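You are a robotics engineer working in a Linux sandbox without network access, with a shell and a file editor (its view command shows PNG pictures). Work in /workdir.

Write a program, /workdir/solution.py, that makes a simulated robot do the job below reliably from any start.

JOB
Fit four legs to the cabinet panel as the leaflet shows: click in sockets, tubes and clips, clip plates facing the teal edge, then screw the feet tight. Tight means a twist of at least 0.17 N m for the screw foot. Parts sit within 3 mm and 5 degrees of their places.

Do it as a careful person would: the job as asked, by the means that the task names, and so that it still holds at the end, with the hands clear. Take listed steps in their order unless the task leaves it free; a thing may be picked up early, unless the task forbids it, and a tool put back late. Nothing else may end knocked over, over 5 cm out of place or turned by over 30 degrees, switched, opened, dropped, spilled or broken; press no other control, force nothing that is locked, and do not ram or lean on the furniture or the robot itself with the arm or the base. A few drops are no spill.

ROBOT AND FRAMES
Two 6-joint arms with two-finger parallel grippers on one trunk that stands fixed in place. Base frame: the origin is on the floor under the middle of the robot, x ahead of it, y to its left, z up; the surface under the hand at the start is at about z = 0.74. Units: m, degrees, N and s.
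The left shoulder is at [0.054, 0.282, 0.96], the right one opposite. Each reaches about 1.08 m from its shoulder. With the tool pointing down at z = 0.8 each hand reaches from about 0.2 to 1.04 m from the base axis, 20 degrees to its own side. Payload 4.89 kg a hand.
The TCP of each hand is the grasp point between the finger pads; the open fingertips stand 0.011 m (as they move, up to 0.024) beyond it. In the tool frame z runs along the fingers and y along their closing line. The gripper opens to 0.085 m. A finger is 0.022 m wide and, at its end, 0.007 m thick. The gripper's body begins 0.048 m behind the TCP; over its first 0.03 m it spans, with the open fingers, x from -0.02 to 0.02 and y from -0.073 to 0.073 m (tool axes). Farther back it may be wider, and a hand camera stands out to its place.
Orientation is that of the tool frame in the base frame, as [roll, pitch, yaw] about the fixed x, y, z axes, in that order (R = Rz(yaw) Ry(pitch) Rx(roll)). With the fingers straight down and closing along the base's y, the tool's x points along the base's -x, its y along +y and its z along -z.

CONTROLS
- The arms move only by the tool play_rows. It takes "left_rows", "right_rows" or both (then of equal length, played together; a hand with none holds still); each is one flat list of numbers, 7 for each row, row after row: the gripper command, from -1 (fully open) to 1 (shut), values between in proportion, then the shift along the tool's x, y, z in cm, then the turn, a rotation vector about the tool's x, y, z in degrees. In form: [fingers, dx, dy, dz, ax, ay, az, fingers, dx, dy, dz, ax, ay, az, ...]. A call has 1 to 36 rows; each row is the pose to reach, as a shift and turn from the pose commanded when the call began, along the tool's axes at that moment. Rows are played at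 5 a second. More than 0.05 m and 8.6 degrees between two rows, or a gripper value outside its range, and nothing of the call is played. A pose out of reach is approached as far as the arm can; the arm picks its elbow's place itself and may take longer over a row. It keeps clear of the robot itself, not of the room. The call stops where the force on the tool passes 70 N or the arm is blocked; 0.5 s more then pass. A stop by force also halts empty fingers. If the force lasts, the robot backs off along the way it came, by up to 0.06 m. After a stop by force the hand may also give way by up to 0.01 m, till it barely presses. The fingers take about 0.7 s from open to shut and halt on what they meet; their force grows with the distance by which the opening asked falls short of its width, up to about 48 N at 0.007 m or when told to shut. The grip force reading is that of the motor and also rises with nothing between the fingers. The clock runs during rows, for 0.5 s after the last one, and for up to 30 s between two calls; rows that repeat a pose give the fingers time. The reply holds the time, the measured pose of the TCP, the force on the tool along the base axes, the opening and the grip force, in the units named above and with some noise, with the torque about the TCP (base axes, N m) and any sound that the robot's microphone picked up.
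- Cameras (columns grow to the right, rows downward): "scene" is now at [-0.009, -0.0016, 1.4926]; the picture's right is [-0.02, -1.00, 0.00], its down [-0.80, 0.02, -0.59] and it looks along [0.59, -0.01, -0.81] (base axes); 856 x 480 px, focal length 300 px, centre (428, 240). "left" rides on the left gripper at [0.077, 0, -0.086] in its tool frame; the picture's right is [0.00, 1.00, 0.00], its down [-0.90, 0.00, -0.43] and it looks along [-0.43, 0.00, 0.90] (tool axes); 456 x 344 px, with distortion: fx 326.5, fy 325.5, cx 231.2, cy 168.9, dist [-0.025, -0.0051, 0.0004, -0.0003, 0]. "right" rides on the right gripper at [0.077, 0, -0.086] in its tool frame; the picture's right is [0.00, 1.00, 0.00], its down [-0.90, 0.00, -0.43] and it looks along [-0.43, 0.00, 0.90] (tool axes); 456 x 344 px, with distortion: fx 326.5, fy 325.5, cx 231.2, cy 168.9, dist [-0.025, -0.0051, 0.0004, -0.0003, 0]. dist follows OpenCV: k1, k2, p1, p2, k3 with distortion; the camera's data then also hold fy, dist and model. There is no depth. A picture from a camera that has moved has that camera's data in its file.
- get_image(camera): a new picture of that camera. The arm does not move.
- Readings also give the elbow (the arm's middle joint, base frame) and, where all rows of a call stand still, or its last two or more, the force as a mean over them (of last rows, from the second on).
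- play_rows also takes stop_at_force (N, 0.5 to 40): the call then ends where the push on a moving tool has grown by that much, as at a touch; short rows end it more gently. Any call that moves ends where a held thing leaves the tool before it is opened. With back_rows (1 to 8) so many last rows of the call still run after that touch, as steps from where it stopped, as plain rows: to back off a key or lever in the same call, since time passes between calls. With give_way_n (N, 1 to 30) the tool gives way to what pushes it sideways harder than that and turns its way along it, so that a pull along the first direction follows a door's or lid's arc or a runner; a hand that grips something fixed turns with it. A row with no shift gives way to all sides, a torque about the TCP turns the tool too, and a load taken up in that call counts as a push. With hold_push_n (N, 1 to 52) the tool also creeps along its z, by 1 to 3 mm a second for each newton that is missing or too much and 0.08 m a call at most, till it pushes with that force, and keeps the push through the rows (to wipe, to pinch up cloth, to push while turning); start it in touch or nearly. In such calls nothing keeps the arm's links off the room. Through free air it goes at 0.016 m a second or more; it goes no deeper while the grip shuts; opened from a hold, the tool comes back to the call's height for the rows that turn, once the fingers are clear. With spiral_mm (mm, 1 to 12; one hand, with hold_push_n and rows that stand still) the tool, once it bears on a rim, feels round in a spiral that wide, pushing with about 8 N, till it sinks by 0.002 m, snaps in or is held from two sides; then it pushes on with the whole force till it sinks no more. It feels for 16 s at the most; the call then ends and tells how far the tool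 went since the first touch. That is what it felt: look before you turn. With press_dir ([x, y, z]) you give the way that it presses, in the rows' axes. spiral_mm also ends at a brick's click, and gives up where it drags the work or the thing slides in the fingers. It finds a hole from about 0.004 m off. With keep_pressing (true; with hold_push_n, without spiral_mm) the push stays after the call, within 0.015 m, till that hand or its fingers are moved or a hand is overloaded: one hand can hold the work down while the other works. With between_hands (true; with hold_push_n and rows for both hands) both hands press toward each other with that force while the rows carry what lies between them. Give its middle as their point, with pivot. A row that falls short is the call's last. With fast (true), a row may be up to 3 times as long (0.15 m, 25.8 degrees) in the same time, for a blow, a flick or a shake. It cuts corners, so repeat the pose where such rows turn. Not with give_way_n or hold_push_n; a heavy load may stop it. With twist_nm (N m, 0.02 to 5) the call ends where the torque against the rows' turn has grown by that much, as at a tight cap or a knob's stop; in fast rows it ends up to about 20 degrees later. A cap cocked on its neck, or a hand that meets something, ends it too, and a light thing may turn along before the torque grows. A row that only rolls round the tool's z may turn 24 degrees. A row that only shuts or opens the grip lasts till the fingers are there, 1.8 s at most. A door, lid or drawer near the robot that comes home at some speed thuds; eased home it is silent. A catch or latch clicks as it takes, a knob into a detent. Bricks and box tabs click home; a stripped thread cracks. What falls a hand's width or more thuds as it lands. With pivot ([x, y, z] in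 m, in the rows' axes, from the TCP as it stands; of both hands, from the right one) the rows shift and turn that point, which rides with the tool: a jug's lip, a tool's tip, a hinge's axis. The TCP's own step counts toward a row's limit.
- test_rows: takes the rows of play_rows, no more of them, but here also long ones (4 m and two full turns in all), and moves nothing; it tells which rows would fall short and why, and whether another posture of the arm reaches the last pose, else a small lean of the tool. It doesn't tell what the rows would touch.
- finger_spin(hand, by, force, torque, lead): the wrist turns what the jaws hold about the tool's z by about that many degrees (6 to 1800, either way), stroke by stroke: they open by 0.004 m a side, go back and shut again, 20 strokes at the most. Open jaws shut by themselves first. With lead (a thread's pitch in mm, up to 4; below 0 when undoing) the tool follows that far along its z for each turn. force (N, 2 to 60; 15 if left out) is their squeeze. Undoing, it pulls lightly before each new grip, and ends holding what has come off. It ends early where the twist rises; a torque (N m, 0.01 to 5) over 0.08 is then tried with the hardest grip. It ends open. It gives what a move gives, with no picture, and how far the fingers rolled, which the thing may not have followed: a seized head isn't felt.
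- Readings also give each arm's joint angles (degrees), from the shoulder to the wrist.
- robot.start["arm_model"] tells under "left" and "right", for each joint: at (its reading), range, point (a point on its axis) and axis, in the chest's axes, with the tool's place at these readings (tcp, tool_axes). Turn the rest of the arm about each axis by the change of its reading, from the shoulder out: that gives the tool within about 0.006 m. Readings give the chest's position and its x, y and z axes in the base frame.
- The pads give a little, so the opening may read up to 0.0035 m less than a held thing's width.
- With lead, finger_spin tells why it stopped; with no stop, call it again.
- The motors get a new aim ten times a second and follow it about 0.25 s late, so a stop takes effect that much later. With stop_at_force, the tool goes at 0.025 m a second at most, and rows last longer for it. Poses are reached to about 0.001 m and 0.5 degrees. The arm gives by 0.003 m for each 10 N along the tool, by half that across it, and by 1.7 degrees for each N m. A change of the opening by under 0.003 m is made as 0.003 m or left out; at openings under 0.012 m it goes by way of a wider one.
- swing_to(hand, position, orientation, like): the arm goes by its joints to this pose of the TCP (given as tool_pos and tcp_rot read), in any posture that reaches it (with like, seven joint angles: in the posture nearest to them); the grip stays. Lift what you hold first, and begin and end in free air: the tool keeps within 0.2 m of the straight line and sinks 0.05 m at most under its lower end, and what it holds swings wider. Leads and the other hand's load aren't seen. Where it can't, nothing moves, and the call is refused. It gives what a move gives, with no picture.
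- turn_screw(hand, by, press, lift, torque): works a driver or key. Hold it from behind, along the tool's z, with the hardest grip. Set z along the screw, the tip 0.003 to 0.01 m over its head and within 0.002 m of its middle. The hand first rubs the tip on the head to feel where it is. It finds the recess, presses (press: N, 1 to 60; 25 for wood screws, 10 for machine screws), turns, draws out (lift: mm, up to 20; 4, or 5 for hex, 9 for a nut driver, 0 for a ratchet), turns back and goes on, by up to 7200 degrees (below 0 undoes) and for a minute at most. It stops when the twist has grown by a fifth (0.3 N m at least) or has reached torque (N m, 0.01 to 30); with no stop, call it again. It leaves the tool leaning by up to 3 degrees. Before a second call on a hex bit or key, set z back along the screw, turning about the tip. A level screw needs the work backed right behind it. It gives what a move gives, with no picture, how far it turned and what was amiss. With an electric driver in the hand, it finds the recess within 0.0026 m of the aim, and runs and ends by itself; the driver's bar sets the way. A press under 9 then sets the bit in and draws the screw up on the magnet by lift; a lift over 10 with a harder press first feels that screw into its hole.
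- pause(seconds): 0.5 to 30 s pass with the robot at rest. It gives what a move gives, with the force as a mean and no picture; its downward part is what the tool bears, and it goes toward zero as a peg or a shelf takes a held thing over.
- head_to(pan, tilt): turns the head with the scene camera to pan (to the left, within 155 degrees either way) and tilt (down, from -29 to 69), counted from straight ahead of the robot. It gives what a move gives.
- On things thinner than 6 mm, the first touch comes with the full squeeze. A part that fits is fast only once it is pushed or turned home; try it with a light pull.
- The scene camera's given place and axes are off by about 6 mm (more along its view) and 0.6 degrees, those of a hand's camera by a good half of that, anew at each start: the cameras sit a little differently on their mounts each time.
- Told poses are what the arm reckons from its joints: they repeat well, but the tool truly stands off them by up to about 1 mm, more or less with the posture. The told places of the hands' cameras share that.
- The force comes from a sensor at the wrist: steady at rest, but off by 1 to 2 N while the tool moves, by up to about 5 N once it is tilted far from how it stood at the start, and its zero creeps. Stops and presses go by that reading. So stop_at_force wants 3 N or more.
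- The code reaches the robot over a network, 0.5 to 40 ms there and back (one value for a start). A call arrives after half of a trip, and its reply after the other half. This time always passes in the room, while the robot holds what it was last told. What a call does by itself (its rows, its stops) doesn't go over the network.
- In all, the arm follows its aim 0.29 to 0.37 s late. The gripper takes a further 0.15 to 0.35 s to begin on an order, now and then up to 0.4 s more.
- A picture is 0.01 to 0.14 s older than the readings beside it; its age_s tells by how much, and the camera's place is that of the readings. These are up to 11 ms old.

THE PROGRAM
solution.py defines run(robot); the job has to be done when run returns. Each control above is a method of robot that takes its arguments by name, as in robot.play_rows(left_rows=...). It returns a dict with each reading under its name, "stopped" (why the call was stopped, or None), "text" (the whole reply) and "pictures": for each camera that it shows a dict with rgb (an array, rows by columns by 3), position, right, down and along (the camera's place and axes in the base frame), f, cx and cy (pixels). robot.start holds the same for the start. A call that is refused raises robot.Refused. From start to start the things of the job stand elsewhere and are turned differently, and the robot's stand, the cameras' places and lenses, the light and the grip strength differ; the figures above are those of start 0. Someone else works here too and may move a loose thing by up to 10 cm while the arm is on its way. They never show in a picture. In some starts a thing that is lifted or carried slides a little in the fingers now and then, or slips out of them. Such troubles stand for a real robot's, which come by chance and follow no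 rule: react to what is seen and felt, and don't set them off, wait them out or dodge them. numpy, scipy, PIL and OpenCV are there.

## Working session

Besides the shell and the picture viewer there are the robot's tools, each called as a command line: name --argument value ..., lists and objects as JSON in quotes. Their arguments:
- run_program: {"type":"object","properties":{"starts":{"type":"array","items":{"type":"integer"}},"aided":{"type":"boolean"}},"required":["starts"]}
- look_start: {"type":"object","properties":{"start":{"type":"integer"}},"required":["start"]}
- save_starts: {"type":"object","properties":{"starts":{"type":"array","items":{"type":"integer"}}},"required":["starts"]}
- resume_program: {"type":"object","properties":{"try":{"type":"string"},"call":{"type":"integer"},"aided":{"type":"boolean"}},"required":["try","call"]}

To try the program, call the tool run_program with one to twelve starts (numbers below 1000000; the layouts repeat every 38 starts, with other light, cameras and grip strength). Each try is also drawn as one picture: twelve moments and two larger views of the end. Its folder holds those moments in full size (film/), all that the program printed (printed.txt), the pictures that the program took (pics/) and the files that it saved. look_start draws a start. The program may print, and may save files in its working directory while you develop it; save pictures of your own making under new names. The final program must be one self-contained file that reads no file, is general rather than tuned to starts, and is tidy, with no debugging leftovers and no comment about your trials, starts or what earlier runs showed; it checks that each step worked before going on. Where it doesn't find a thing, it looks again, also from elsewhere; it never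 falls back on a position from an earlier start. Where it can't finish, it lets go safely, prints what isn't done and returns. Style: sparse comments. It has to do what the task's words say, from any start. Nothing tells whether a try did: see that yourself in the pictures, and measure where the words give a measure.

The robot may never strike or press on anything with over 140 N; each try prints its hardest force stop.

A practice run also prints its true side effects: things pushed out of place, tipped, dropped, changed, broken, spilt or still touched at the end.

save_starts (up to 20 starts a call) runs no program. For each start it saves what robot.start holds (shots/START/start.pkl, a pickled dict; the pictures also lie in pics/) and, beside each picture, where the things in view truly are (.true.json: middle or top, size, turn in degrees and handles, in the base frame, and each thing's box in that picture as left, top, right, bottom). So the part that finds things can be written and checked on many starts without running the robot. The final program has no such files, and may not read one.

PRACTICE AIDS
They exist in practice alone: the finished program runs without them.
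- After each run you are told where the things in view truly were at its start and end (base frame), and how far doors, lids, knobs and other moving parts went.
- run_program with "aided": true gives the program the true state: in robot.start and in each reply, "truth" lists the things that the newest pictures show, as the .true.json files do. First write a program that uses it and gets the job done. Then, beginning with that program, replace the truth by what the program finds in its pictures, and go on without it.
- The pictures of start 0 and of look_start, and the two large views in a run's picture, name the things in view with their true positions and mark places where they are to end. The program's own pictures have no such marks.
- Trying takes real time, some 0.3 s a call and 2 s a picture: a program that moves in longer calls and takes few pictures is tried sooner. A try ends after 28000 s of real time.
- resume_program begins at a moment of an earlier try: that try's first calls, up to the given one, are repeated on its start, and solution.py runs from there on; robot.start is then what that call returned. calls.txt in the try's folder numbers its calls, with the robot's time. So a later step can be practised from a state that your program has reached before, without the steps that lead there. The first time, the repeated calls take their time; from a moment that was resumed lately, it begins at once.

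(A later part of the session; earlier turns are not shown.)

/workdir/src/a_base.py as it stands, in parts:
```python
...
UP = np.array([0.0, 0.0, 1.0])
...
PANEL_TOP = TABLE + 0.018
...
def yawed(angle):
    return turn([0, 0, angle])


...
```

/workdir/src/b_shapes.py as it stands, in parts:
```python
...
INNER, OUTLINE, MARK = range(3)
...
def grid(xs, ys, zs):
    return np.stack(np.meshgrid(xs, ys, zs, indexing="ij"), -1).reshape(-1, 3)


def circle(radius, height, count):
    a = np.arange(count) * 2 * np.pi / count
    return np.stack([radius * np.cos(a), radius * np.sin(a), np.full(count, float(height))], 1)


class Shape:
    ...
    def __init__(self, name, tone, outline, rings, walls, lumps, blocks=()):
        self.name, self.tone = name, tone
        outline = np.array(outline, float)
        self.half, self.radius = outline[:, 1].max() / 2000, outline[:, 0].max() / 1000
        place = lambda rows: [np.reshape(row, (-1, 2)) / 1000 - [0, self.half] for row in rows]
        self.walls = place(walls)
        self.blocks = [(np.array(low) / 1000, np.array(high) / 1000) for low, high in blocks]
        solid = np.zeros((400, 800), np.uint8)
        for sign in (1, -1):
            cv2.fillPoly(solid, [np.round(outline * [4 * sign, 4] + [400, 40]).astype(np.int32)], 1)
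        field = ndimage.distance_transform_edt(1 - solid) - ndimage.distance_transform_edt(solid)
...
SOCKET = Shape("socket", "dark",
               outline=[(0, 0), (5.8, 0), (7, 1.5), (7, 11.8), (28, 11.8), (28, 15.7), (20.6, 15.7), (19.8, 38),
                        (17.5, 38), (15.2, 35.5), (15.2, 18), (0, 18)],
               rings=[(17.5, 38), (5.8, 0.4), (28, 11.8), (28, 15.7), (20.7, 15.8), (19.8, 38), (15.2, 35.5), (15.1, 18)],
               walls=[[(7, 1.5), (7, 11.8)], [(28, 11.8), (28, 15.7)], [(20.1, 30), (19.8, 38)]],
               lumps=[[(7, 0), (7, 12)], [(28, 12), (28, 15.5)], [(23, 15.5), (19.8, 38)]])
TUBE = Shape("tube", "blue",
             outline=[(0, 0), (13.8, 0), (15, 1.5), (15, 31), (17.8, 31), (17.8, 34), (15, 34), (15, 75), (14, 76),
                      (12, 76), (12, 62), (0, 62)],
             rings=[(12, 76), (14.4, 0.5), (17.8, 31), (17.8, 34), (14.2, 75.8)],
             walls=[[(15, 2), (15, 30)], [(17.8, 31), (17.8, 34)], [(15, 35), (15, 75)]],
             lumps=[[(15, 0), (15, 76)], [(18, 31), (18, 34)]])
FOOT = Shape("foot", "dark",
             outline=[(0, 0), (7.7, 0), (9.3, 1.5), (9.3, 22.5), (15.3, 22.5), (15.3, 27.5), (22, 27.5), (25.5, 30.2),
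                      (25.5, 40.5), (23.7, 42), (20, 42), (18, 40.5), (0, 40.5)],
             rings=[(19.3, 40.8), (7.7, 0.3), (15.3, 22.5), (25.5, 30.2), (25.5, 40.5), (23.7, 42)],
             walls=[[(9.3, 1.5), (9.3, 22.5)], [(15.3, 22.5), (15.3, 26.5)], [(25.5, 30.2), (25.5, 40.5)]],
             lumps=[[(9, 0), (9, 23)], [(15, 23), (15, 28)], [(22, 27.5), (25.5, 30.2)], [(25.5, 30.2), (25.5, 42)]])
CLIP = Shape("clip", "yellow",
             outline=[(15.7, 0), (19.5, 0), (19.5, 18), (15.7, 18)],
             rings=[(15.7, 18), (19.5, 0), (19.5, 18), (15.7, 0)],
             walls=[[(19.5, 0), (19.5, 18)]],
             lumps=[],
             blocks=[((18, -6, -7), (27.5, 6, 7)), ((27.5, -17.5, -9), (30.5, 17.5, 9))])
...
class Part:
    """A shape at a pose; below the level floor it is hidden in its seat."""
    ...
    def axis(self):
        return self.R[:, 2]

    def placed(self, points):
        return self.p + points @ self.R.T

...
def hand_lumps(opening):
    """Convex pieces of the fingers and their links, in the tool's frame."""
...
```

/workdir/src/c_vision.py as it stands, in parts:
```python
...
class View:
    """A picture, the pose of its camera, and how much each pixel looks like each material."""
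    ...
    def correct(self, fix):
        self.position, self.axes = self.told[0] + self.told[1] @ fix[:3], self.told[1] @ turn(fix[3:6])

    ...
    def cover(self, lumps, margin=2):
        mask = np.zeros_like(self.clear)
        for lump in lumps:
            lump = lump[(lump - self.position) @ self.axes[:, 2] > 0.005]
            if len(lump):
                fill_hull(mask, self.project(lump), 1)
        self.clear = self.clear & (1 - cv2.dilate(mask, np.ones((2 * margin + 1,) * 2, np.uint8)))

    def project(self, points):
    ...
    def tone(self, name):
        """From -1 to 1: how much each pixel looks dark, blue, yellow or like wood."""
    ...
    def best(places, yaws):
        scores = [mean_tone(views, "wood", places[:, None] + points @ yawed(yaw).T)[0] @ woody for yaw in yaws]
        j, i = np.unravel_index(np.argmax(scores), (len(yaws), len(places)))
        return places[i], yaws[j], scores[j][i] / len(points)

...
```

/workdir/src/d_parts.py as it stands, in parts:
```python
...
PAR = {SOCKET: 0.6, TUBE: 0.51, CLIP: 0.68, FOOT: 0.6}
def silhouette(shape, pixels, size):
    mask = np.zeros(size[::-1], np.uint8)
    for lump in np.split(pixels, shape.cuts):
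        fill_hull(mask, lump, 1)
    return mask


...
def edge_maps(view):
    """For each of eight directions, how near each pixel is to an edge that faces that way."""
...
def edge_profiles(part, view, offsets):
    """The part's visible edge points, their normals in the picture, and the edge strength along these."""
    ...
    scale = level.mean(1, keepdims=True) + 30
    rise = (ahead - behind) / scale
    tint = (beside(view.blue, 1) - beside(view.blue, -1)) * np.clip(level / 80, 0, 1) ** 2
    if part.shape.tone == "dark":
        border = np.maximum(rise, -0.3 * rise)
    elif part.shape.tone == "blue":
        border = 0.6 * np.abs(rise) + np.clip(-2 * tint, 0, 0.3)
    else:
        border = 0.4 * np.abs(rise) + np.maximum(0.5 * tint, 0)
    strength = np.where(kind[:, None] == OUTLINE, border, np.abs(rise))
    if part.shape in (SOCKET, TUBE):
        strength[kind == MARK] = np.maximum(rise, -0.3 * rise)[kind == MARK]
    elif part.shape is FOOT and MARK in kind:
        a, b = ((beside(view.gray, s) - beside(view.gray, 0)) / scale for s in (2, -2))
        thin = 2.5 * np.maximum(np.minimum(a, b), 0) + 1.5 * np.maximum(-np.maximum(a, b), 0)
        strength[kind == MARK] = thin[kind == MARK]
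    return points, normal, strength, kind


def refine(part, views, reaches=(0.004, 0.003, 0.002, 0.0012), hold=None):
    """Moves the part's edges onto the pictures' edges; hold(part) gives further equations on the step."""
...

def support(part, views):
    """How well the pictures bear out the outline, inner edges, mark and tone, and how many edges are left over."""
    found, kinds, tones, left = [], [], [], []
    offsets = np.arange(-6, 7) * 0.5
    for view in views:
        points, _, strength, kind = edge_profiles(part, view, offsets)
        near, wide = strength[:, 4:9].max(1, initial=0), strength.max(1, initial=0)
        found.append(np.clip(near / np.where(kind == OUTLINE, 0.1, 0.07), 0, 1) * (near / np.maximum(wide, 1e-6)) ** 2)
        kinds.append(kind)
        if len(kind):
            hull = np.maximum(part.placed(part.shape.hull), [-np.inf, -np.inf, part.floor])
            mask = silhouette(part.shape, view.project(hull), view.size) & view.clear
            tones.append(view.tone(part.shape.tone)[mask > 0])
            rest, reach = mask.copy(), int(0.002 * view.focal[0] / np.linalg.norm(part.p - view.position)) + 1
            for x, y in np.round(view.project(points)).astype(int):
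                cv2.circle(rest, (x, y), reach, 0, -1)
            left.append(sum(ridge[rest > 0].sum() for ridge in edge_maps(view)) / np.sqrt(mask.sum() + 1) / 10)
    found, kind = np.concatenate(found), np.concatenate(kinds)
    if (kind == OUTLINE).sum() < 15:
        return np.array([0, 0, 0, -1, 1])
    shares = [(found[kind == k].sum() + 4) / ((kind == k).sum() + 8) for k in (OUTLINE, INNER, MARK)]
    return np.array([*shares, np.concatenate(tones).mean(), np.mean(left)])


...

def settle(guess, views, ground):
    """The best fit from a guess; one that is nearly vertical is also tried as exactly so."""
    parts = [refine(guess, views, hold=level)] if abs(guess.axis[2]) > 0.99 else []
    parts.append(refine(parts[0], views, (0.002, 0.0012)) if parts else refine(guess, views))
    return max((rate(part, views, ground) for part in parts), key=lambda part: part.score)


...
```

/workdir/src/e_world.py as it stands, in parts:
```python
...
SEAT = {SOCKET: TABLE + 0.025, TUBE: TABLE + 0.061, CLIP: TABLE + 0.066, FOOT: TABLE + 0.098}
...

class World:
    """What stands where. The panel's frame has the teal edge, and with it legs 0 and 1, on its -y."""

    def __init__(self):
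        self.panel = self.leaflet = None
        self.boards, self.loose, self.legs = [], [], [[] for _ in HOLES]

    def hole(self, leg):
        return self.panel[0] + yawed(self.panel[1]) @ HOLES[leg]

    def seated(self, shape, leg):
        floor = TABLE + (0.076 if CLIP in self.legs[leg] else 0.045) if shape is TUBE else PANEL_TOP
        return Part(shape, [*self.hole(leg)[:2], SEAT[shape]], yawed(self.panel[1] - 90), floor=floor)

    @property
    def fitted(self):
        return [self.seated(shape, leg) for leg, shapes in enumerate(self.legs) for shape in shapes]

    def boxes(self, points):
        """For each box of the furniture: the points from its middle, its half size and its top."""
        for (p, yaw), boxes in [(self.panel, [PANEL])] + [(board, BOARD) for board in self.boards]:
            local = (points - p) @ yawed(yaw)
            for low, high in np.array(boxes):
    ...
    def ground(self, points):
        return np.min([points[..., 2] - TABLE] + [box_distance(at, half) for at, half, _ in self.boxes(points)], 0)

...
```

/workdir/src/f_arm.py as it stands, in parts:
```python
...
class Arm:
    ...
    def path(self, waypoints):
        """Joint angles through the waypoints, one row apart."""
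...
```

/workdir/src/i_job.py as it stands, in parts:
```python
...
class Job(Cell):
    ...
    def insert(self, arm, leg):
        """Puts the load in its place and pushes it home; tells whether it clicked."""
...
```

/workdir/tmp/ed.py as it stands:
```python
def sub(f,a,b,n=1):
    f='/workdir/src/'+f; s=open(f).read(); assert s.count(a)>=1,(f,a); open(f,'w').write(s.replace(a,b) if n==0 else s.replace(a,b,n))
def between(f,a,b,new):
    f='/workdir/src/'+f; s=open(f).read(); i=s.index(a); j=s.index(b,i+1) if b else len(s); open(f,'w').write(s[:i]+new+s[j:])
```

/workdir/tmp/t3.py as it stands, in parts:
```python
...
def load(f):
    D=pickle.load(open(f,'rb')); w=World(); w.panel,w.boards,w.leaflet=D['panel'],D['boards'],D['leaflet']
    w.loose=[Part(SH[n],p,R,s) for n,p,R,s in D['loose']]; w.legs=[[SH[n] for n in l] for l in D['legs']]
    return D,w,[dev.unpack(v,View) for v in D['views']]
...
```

View /workdir/tmp/m.png

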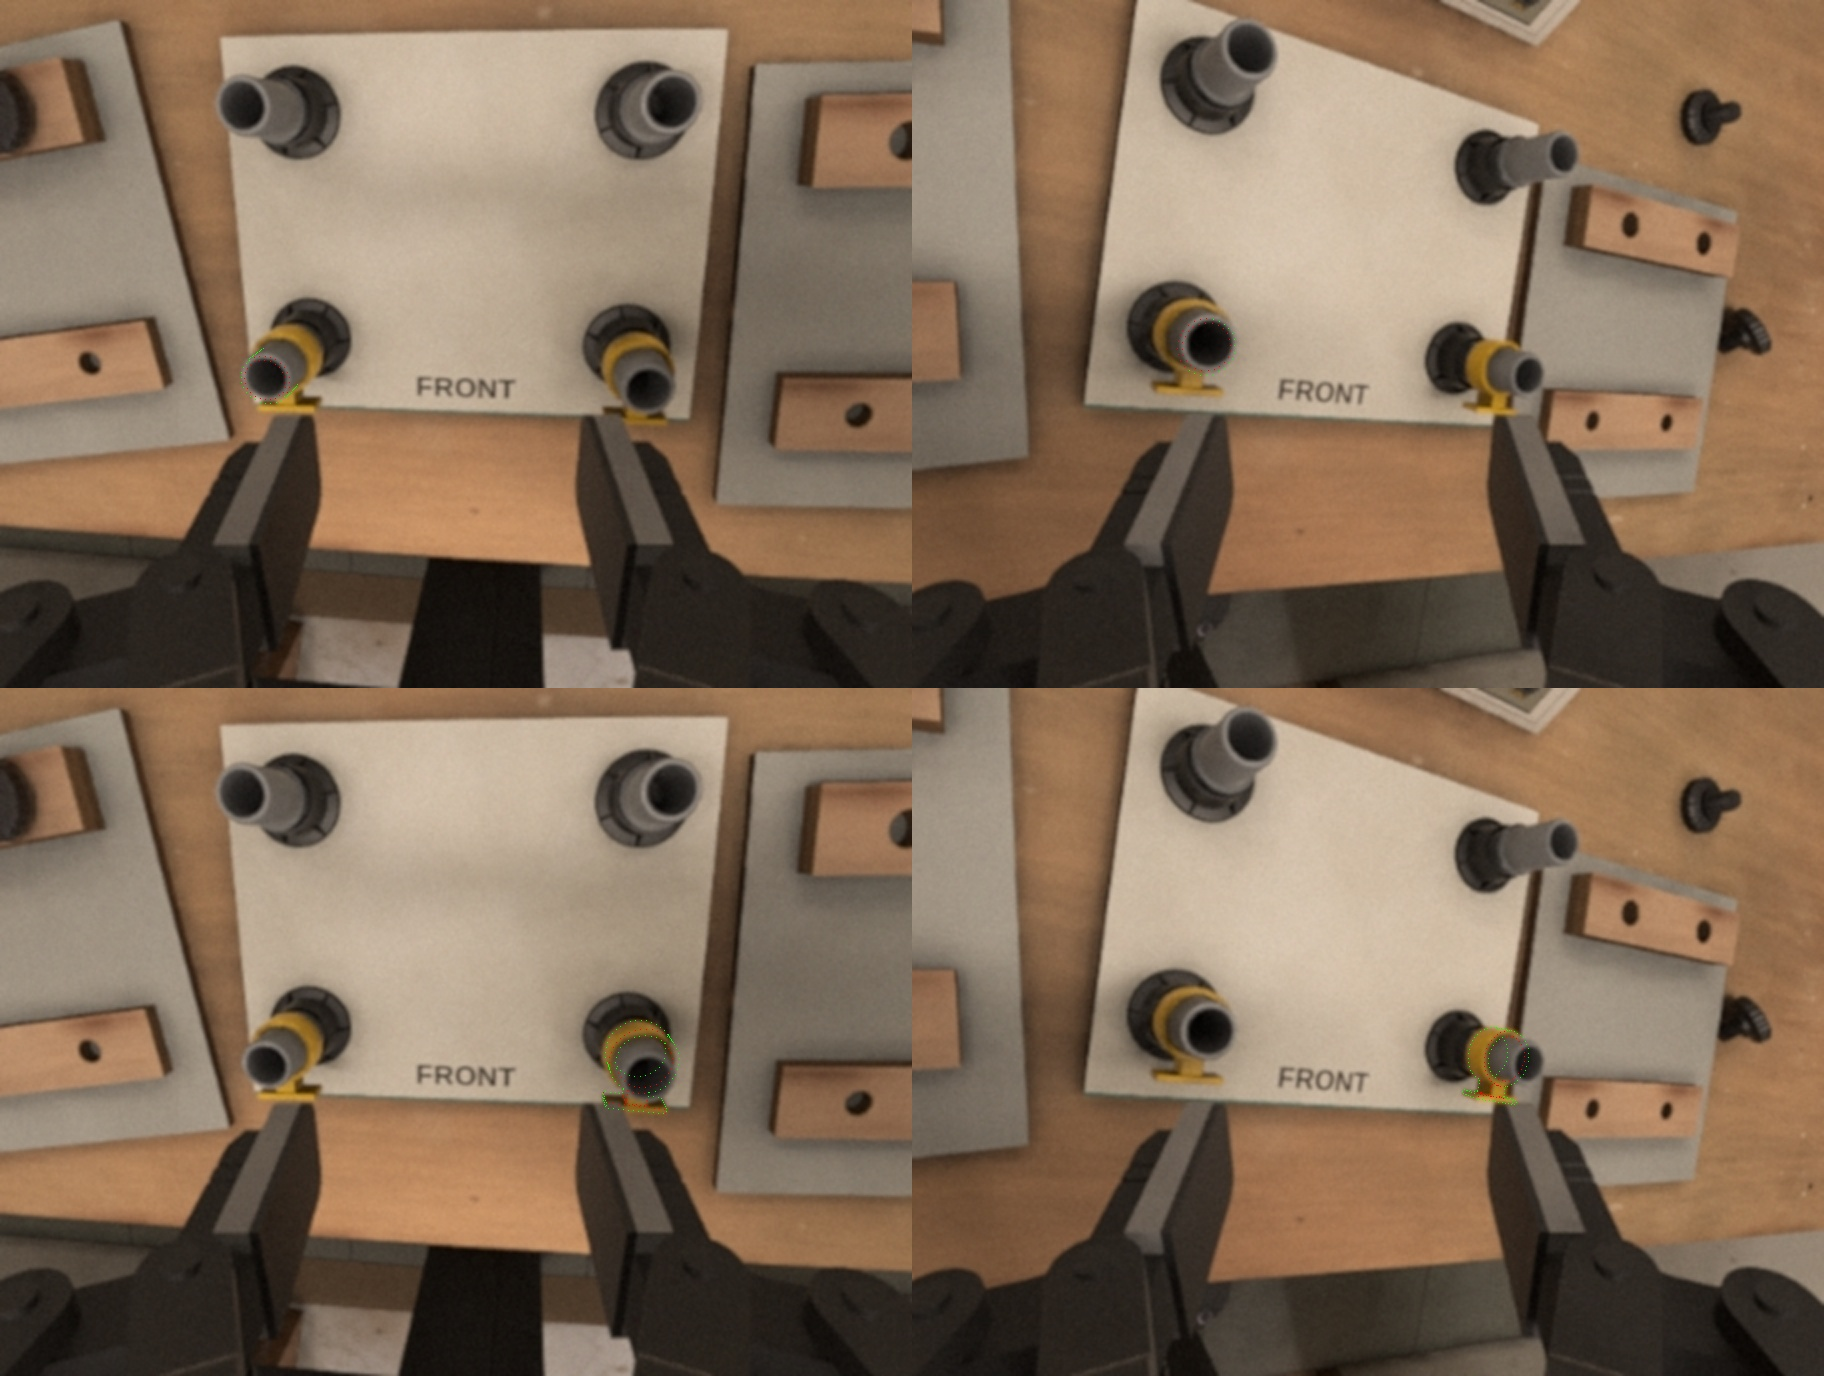

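```bash
cd /workdir; cp -r src src_021; python - <<'E'
import sys; sys.path.insert(0,'tmp')
from ed import *
sub('b_shapes.py','''        self.name, self.tone = name, tone
''','''        self.name, self.tone, self.top = name, tone, self
''')
sub('d_parts.py','''    else:
        border = 0.4 * np.abs(rise) + np.maximum(0.5 * tint, 0)
''','''    elif part.shape.tone == "yellow":
        border = 0.4 * np.abs(rise) + np.maximum(0.5 * tint, 0)
    else:
        rise, border = np.copysign(np.hypot(rise, 0.5 * tint), rise), np.hypot(rise, 0.5 * tint)
''')
sub('d_parts.py','if part.shape in (SOCKET, TUBE):','if part.shape.top in (SOCKET, TUBE):')
sub('d_parts.py','elif part.shape is FOOT and MARK in kind:','elif part.shape.top is FOOT and MARK in kind:')
between('d_parts.py','def support(part, views):','def settle(','''def edge_shares(part, views):
    """How much of the outline, of the inner edges and of the mark the pictures bear out."""
    found, kinds = [], []
    for view in views:
        _, _, strength, kind = edge_profiles(part, view, np.arange(-6, 7) * 0.5)
        near, wide = strength[:, 4:9].max(1, initial=0), strength.max(1, initial=0)
        found.append(np.clip(near / np.where(kind == OUTLINE, 0.1, 0.07), 0, 1) * (near / np.maximum(wide, 1e-6)) ** 2)
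        kinds.append(kind)
    found, kind = np.concatenate(found), np.concatenate(kinds)
    shares = [(found[kind == k].sum() + 4) / ((kind == k).sum() + 8) for k in (OUTLINE, INNER, MARK)]
    return np.array(shares) * ((kind == OUTLINE).sum() >= 15)


def likeness(part, views):
    part.score = edge_shares(part, views) @ [0.45, 0.3, 0.25]
    return part


def surface(part, views):
    """How well the part's tone fills its outline, and how many edges inside it are left over."""
    tones, left = [], []
    for view in views:
        points = edge_profiles(part, view, np.zeros(1))[0]
        hull = np.maximum(part.placed(part.shape.hull), [-np.inf, -np.inf, part.floor])
        mask = silhouette(part.shape, view.project(hull), view.size) & view.clear
        if len(points) and mask.any():
            tones.append(view.tone(part.shape.tone)[mask > 0])
            rest, reach = mask.copy(), int(0.002 * view.focal[0] / np.linalg.norm(part.p - view.position)) + 1
            for x, y in np.round(view.project(points)).astype(int):
                cv2.circle(rest, (x, y), reach, 0, -1)
            left.append(sum(ridge[rest > 0].sum() for ridge in edge_maps(view)) / np.sqrt(mask.sum()) / 10)
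    return (np.concatenate(tones).mean(), np.mean(left)) if tones else (-1, 1)


def rate(part, views, ground=None):
    """Scores a part: above 0 where the pictures bear it out, and less where it floats or is sunk in the ground."""
    part.score = np.r_[edge_shares(part, views), surface(part, views)] @ [0.34, 0.28, 0.24, 0.14, -0.08] - PAR[part.shape]
    if ground:
        gaps = ground(part.placed(part.shape.hull))
        racked = part.shape.tone == "dark" and part.axis[2] > 0.95
        gap = min(abs(gaps.min()), abs(gaps[part.shape.cuts[0]:].min()) if racked else 1)
        part.score += 0.03 * (abs(part.axis[2]) > 0.9995) - np.clip(12 * (gap - 0.002), 0, 0.1)
    return part


def track(part, views, span=0.016):
    """An upright part, shifted sideways to where its edges match best."""
    shifts = grid(*[np.arange(-span, span + 1e-6, 0.001)] * 2, [0])
    total = -3 * np.linalg.norm(shifts, axis=1)
    for view in views:
        points, normal, _, _ = edge_profiles(part, view, np.zeros(1))
        maps = np.array([cv2.GaussianBlur(ridge, (0, 0), 1.0) for ridge in edge_maps(view)])
        facing = np.round(np.arctan2(normal[:, 1], normal[:, 0]) * 8 / np.pi).astype(int) % 8
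        at = np.clip(view.project(points + shifts[:, None]) + 0.5, 0, view.size - 1).astype(int)
        total += 2.5 * maps[facing, at[..., 1], at[..., 0]].sum(1) / (len(points) + 10) / len(views)
    moved = Part(part.shape, part.p + shifts[total.argmax()], part.R, floor=part.floor)
    return likeness(refine(moved, views, (0.002, 0.0012, 0.001), upright), views)


''')
sub('e_world.py','''class World:''','''class Stack(Shape):
    """The parts of a leg as one shape about the tube's middle; the last one stands proud by rise."""

    def __init__(self, shapes, rise):
        self.top = [shape for shape in shapes if shape is not CLIP][-1]
        self.members = [(shape, SEAT[shape] - SEAT[TUBE] + rise * (shape is shapes[-1])) for shape in shapes]
        self.members.sort(key=lambda member: member[0] is not self.top)
        self.points = np.vstack([shape.points + z * UP for shape, z in self.members])
        self.tangents = np.vstack([shape.tangents for shape, _ in self.members])
        self.walls = [wall + [0, z] for shape, z in self.members for wall in shape.walls]
        self.tone, self.marked, self.size = "mixed", self.top.marked, 0.05
        self.name = '+'.join(s.name for s in shapes)  # DEV

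    def distance(self, points):
        return np.min([shape.distance(points - z * UP) for shape, z in self.members], 0)


class World:''')
between('e_world.py','    def seated(self','    @property','''    def seated(self, shape, leg):
        return Part(shape, [*self.hole(leg)[:2], SEAT[shape]], yawed(self.panel[1] - 90))

    def stack(self, leg, shapes, rise=0.0, yaw=0.0):
        return Part(Stack(shapes, rise), [*self.hole(leg)[:2], SEAT[TUBE]], yawed(self.panel[1] - 90 + yaw), floor=PANEL_TOP)

''')
E
ls runs/021_start0/pics | tail -4; cat runs/021_start0/pics/$(ls runs/021_start0/pics | grep json | tail -1); grep -c . runs/021_start0/calls.txt; grep get_image runs/021_start0/calls.txt | head -5; ls runs/021_start0/pics | head -14; cat tmp/t9.py | head -30
```

```text
989_left.json
989_left.png
998_left.json
998_left.png
{"position": [0.5439, -0.0714, 0.9515], "right": [0.4962, -0.8682, -0.0025], "down": [-0.4921, -0.2836, 0.8231], "along": [-0.7153, -0.4071, -0.5679], "f": 326.5, "cx": 231.2, "cy": 168.9, "fy": 325.5, "dist": [-0.025, -0.0051, 0.0004, -0.0003, 0], "model": "radial", "age_s": 0.017}1177
5 6.6 s get_image
8 9.6 s get_image
11 14.6 s get_image
14 17.8 s get_image
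17 19.8 s get_image
000_left.json
000_left.png
000_right.json
000_right.png
000_scene.json
000_scene.png
006_left.json
006_left.png
009_left.json
009_left.png
013_left.json
013_left.png
016_left.json
016_left.png
import sys; sys.path.insert(0,'tmp')
from t8 import *
W=np.array([0.45,0.3,0.25,0,0])
def sc(part,V): part.score=support(part,V)@W; return part
def gauge(ld,V,p,R,gap):
    pivot=0.013*UP
    def cost(part):
        l=part.seen_from(p,R); a=twist_between(l,ld)
        d=np.linalg.norm(l.R.T@(pivot-l.p)-ld.R.T@(pivot-ld.p))
        return part.score-0.001*a-3*d
    c=[sc(fit(ld,V,p,R,gap,1),V)]
    starts=[ld.carried(pivot+[x,0,z]-turn([0,a,0])@pivot,turn([0,a,0])) for a in (0,12,-12,25,-25) for x,z in ((0,0),(0,0.006),(0,0.012),(0.006,0),(-0.006,0))]
    c+=[sc(fit(s,V,p,R,gap,0.2),V) for s in starts]
    return c[0],max(c,key=cost)
rng=np.random.default_rng(1)
for f in sorted(glob.glob(sys.argv[1])):
    D,w,V=load(f)
    if len(V)>1: continue
    n,lp,lR,_=D['old'][0]; ld=Part(SH[n],lp,lR); p,R=D['pose']; tr=ld.carried(p,R)
    t=min(D['truth'],key=lambda t:np.linalg.norm(t['centre']-tr.p))
    if abs(angle_between(tr.axis,UP)-t['tilt'])>10: continue
    C=[coarse(V[0])]; t0=time.time()
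    a,b=gauge(ld,C,p,R,D['gap']); s='%s %s %.2f/%.2f d %.1f a %.1f %.1fs|'%(f[-8:-4],n,a.score,b.score,np.linalg.norm(b.p-tr.p)*1e3,twist_between(b,tr),time.time()-t0)
    for k in range(3):
        an=rng.uniform(-15,15); sh=np.array([rng.uniform(-4,4),0,rng.uniform(-8,2)])/1e3; pv=0.013*UP
        l2=ld.carried(pv+sh-turn([0,an,0])@pv,turn([0,an,0]))
        a,b=gauge(l2,C,p,R,D['gap']); s+=' %.2f/%.2f d %.1f a %.1f |'%(a.score,b.score,np.linalg.norm(b.p-tr.p)*1e3,twist_between(b,tr))
    print(s)
```

```bash
cd /workdir; cat > tmp/t13.py <<'E'
import sys,glob,json,pickle,time; sys.path.insert(0,'src')
from i_job import *
from PIL import Image
SH={s.name:s for s in SHAPES}
def ckpt(f):
    class U(pickle.Unpickler):
        def persistent_load(self,k): return None if k=='robot' else SH[k]
    return U(open(f,'rb')).load()
def pics(run):
    calls=[int(l.split()[0]) for l in open(run+'/calls.txt') if 'get_image' in l]
    files=sorted([f for f in glob.glob(run+'/pics/*.png') if not f.split('/')[-1].startswith('000')],key=lambda f:int(f.split('/')[-1].split('_')[0]))
    return dict(zip(calls,files))
def view(f,job):
    d=json.load(open(f[:-4]+'.json')); d['rgb']=np.array(Image.open(f).convert('RGB'))
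    arm=job.arms['right' in f]; v=View(d,arm.neutral); v.correct(arm.fix)
    R=v.told[1]@arm.mount[1].T; p=v.told[0]-R@arm.mount[0]
    v.cover([p+l@R.T for l in hand_lumps(0.05)]); return v
if __name__=='__main__':
  for run in sys.argv[1:]:
    P=pics(run); prev=None
    for f in sorted(glob.glob(run+'/step_*.pkl'))[1:]:
        job,steps,n=ckpt(f); w=job.world; v=view(P[n],job); s='%d'%n
        t0=time.time()
        for leg in range(4):
            if not w.legs[leg]: continue
            a=track(w.stack(leg,w.legs[leg]),[v])
            off=w.stack(leg,w.legs[leg]); off.p+=[0.008,-0.007,0]; b=track(off,[v])
            off.p+=[0.02,-0.02,0]; c=track(off,[v])
            less=track(w.stack(leg,w.legs[leg][:-1]),[v]).score if len(w.legs[leg])>1 else 0
            nxt={SOCKET:TUBE,TUBE:FOOT,CLIP:FOOT,FOOT:None}[w.legs[leg][-1]]
            more=track(w.stack(leg,w.legs[leg]+[nxt],0.009*(nxt is FOOT)),[v]).score if nxt else 0
            s+=' | %s %.2f %s d%.1f far %.2f less %.2f more %.2f'%(''.join(x.name[0] for x in w.legs[leg]),a.score,((a.p-w.hole(leg))[:2]*1e3).round(1),np.linalg.norm(a.p-b.p)*1e3,c.score,less,more)
        print(s,'%.1fs'%(time.time()-t0))
E
python tmp/t13.py runs/021_start0 runs/021_start6 2>&1 | sed 's/  */ /g' | cut -c1-260
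```

```text
144 | s 0.71 [-0. 0.1] d0.0 far 0.20 less 0.00 more 0.58 0.2s
171 | s 0.76 [-0.6 -0.1] d0.0 far 0.23 less 0.00 more 0.54 | s 0.77 [-0.4 -0.4] d0.0 far 0.27 less 0.00 more 0.62 0.3s
201 | s 0.78 [ 0.1 -0.1] d0.0 far 0.21 less 0.00 more 0.63 | s 0.74 [-0.1 0.3] d0.0 far 0.30 less 0.00 more 0.60 | s 0.79 [-0.1 0. ] d0.0 far 0.52 less 0.00 more 0.57 0.4s
228 | s 0.78 [-0.3 0.6] d0.0 far 0.25 less 0.00 more 0.54 | s 0.77 [-0.1 0.5] d0.0 far 0.28 less 0.00 more 0.60 | s 0.77 [0.3 0.1] d0.0 far 0.39 less 0.00 more 0.60 | s 0.78 [-0.2 0.1] d0.0 far 0.37 less 0.00 more 0.56 0.5s
260 | st 0.76 [ 0.3 -0.1] d0.0 far 0.26 less 0.62 more 0.46 | s 0.77 [ 0.5 -0.4] d0.0 far 0.30 less 0.00 more 0.68 | s 0.76 [0. 0.2] d0.0 far 0.49 less 0.00 more 0.59 | s 0.78 [ 0.2 -0.6] d0.0 far 0.39 less 0.00 more 0.55 0.6s
302 | st 0.75 [0.4 0.1] d0.0 far 0.27 less 0.61 more 0.44 | st 0.78 [ 0.2 -0.2] d0.0 far 0.28 less 0.72 more 0.43 | s 0.76 [0.1 0.4] d0.0 far 0.48 less 0.00 more 0.59 | s 0.78 [0.5 0. ] d0.0 far 0.33 less 0.00 more 0.54 0.6s
345 | st 0.77 [0.4 0.6] d0.0 far 0.29 less 0.70 more 0.40 | st 0.78 [0.1 0.1] d0.0 far 0.35 less 0.65 more 0.50 | st 0.74 [-0.1 0.2] d0.0 far 0.36 less 0.51 more 0.53 | s 0.77 [ 0.2 -0.4] d0.0 far 0.33 less 0.00 more 0.58 0.8s
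385 | st 0.77 [ 2.3 -0.1] d0.0 far 0.51 less 0.66 more 0.52 | st 0.76 [ 2.6 -1.1] d0.0 far 0.30 less 0.61 more 0.51 | st 0.79 [ 2.6 -0.8] d0.0 far 0.46 less 0.73 more 0.47 | st 0.76 [ 2.7 -0.9] d0.0 far 0.36 less 0.63 more 0.42 0.8s
422 | stc 0.78 [2.7 0. ] d0.0 far 0.53 less 0.78 more 0.50 | st 0.78 [ 2.1 -0.6] d0.0 far 0.45 less 0.65 more 0.48 | st 0.78 [ 2.2 -0.9] d0.0 far 0.37 less 0.64 more 0.47 | st 0.76 [ 2.6 -1.3] d0.0 far 0.31 less 0.55 more 0.47 1.0s
455 | stc 0.78 [3.7 1.5] d0.0 far 0.27 less 0.78 more 0.53 | stc 0.79 [3.2 1.4] d0.0 far 0.26 less 0.75 more 0.47 | st 0.76 [3. 1.9] d0.0 far 0.39 less 0.56 more 0.45 | st 0.77 [3.6 1. ] d0.0 far 0.39 less 0.64 more 0.48 1.2s
532 | stcf 0.84 [-0.2 0.1] d0.0 far 0.19 less 0.58 more 0.00 | stc 0.82 [-0.1 0.8] d0.0 far 0.37 less 0.79 more 0.52 | st 0.79 [-0.4 1.2] d0.1 far 0.46 less 0.68 more 0.58 | st 0.78 [-0.1 0.5] d0.0 far 0.48 less 0.60 more 0.52 1.2s
80 | s 0.77 [-0. 0.6] d0.0 far 0.25 less 0.00 more 0.55 0.2s
109 | s 0.79 [-0.1 0.4] d0.0 far 0.21 less 0.00 more 0.62 | s 0.75 [0.1 0.3] d0.0 far 0.27 less 0.00 more 0.57 0.3s
135 | s 0.77 [0.2 0.2] d0.0 far 0.23 less 0.00 more 0.52 | s 0.75 [ 0.6 -0. ] d0.0 far 0.29 less 0.00 more 0.64 | s 0.81 [0.6 0.4] d0.0 far 0.40 less 0.00 more 0.60 0.4s
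177 | s 0.75 [0.1 0. ] d0.0 far 0.27 less 0.00 more 0.51 | s 0.78 [0.2 0.1] d0.0 far 0.28 less 0.00 more 0.62 | s 0.79 [ 0.8 -0.4] d0.0 far 0.38 less 0.00 more 0.60 | s 0.79 [0.8 0.1] d0.1 far 0.35 less 0.00 more 0.59 0.5s
204 | st 0.76 [0. 0.1] d0.0 far 0.22 less 0.63 more 0.48 | s 0.78 [0.4 0.3] d0.0 far 0.30 less 0.00 more 0.70 | s 0.78 [-0.3 0.9] d0.0 far 0.46 less 0.00 more 0.59 | s 0.77 [0.7 0.5] d0.0 far 0.36 less 0.00 more 0.56 0.6s
246 | st 0.74 [-0.9 0. ] d0.0 far 0.24 less 0.62 more 0.47 | st 0.79 [-0.5 0.5] d0.0 far 0.38 less 0.75 more 0.45 | s 0.78 [-0.4 1. ] d0.0 far 0.44 less 0.00 more 0.62 | s 0.82 [0.5 1.6] d0.0 far 0.34 less 0.00 more 0.52 0.6s
287 | st 0.75 [-0. 1.4] d0.0 far 0.26 less 0.56 more 0.43 | st 0.79 [2.2 3.5] d0.0 far 0.38 less 0.74 more 0.55 | st 0.81 [-0.1 1.8] d0.2 far 0.42 less 0.62 more 0.51 | s 0.77 [-0.4 1.9] d0.0 far 0.33 less 0.00 more 0.56 0.8s
327 | st 0.75 [-1.3 -0.4] d0.0 far 0.41 less 0.60 more 0.50 | st 0.75 [-1.7 -0.2] d0.0 far 0.33 less 0.59 more 0.51 | st 0.74 [-1.5 0. ] d0.0 far 0.39 less 0.58 more 0.47 | st 0.78 [-1.7 -0.5] d0.0 far 0.31 less 0.72 more 0.46 0.8s
363 | stc 0.80 [0.6 0.3] d0.0 far 0.34 less 0.71 more 0.48 | st 0.76 [-0.4 1.4] d0.0 far 0.35 less 0.59 more 0.47 | st 0.77 [-1.6 1.3] d0.0 far 0.51 less 0.68 more 0.53 | st 0.75 [-0.4 0.7] d0.0 far 0.35 less 0.54 more 0.39 1.0s
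403 | stc 0.80 [-0.1 0.4] d0.0 far 0.50 less 0.76 more 0.56 | stc 0.80 [0.2 0.2] d0.0 far 0.55 less 0.77 more 0.54 | st 0.80 [0.3 1. ] d0.0 far 0.46 less 0.67 more 0.44 | st 0.73 [-0.2 -1.1] d0.0 far 0.47 less 0.66 more 0.50 1.3s
```

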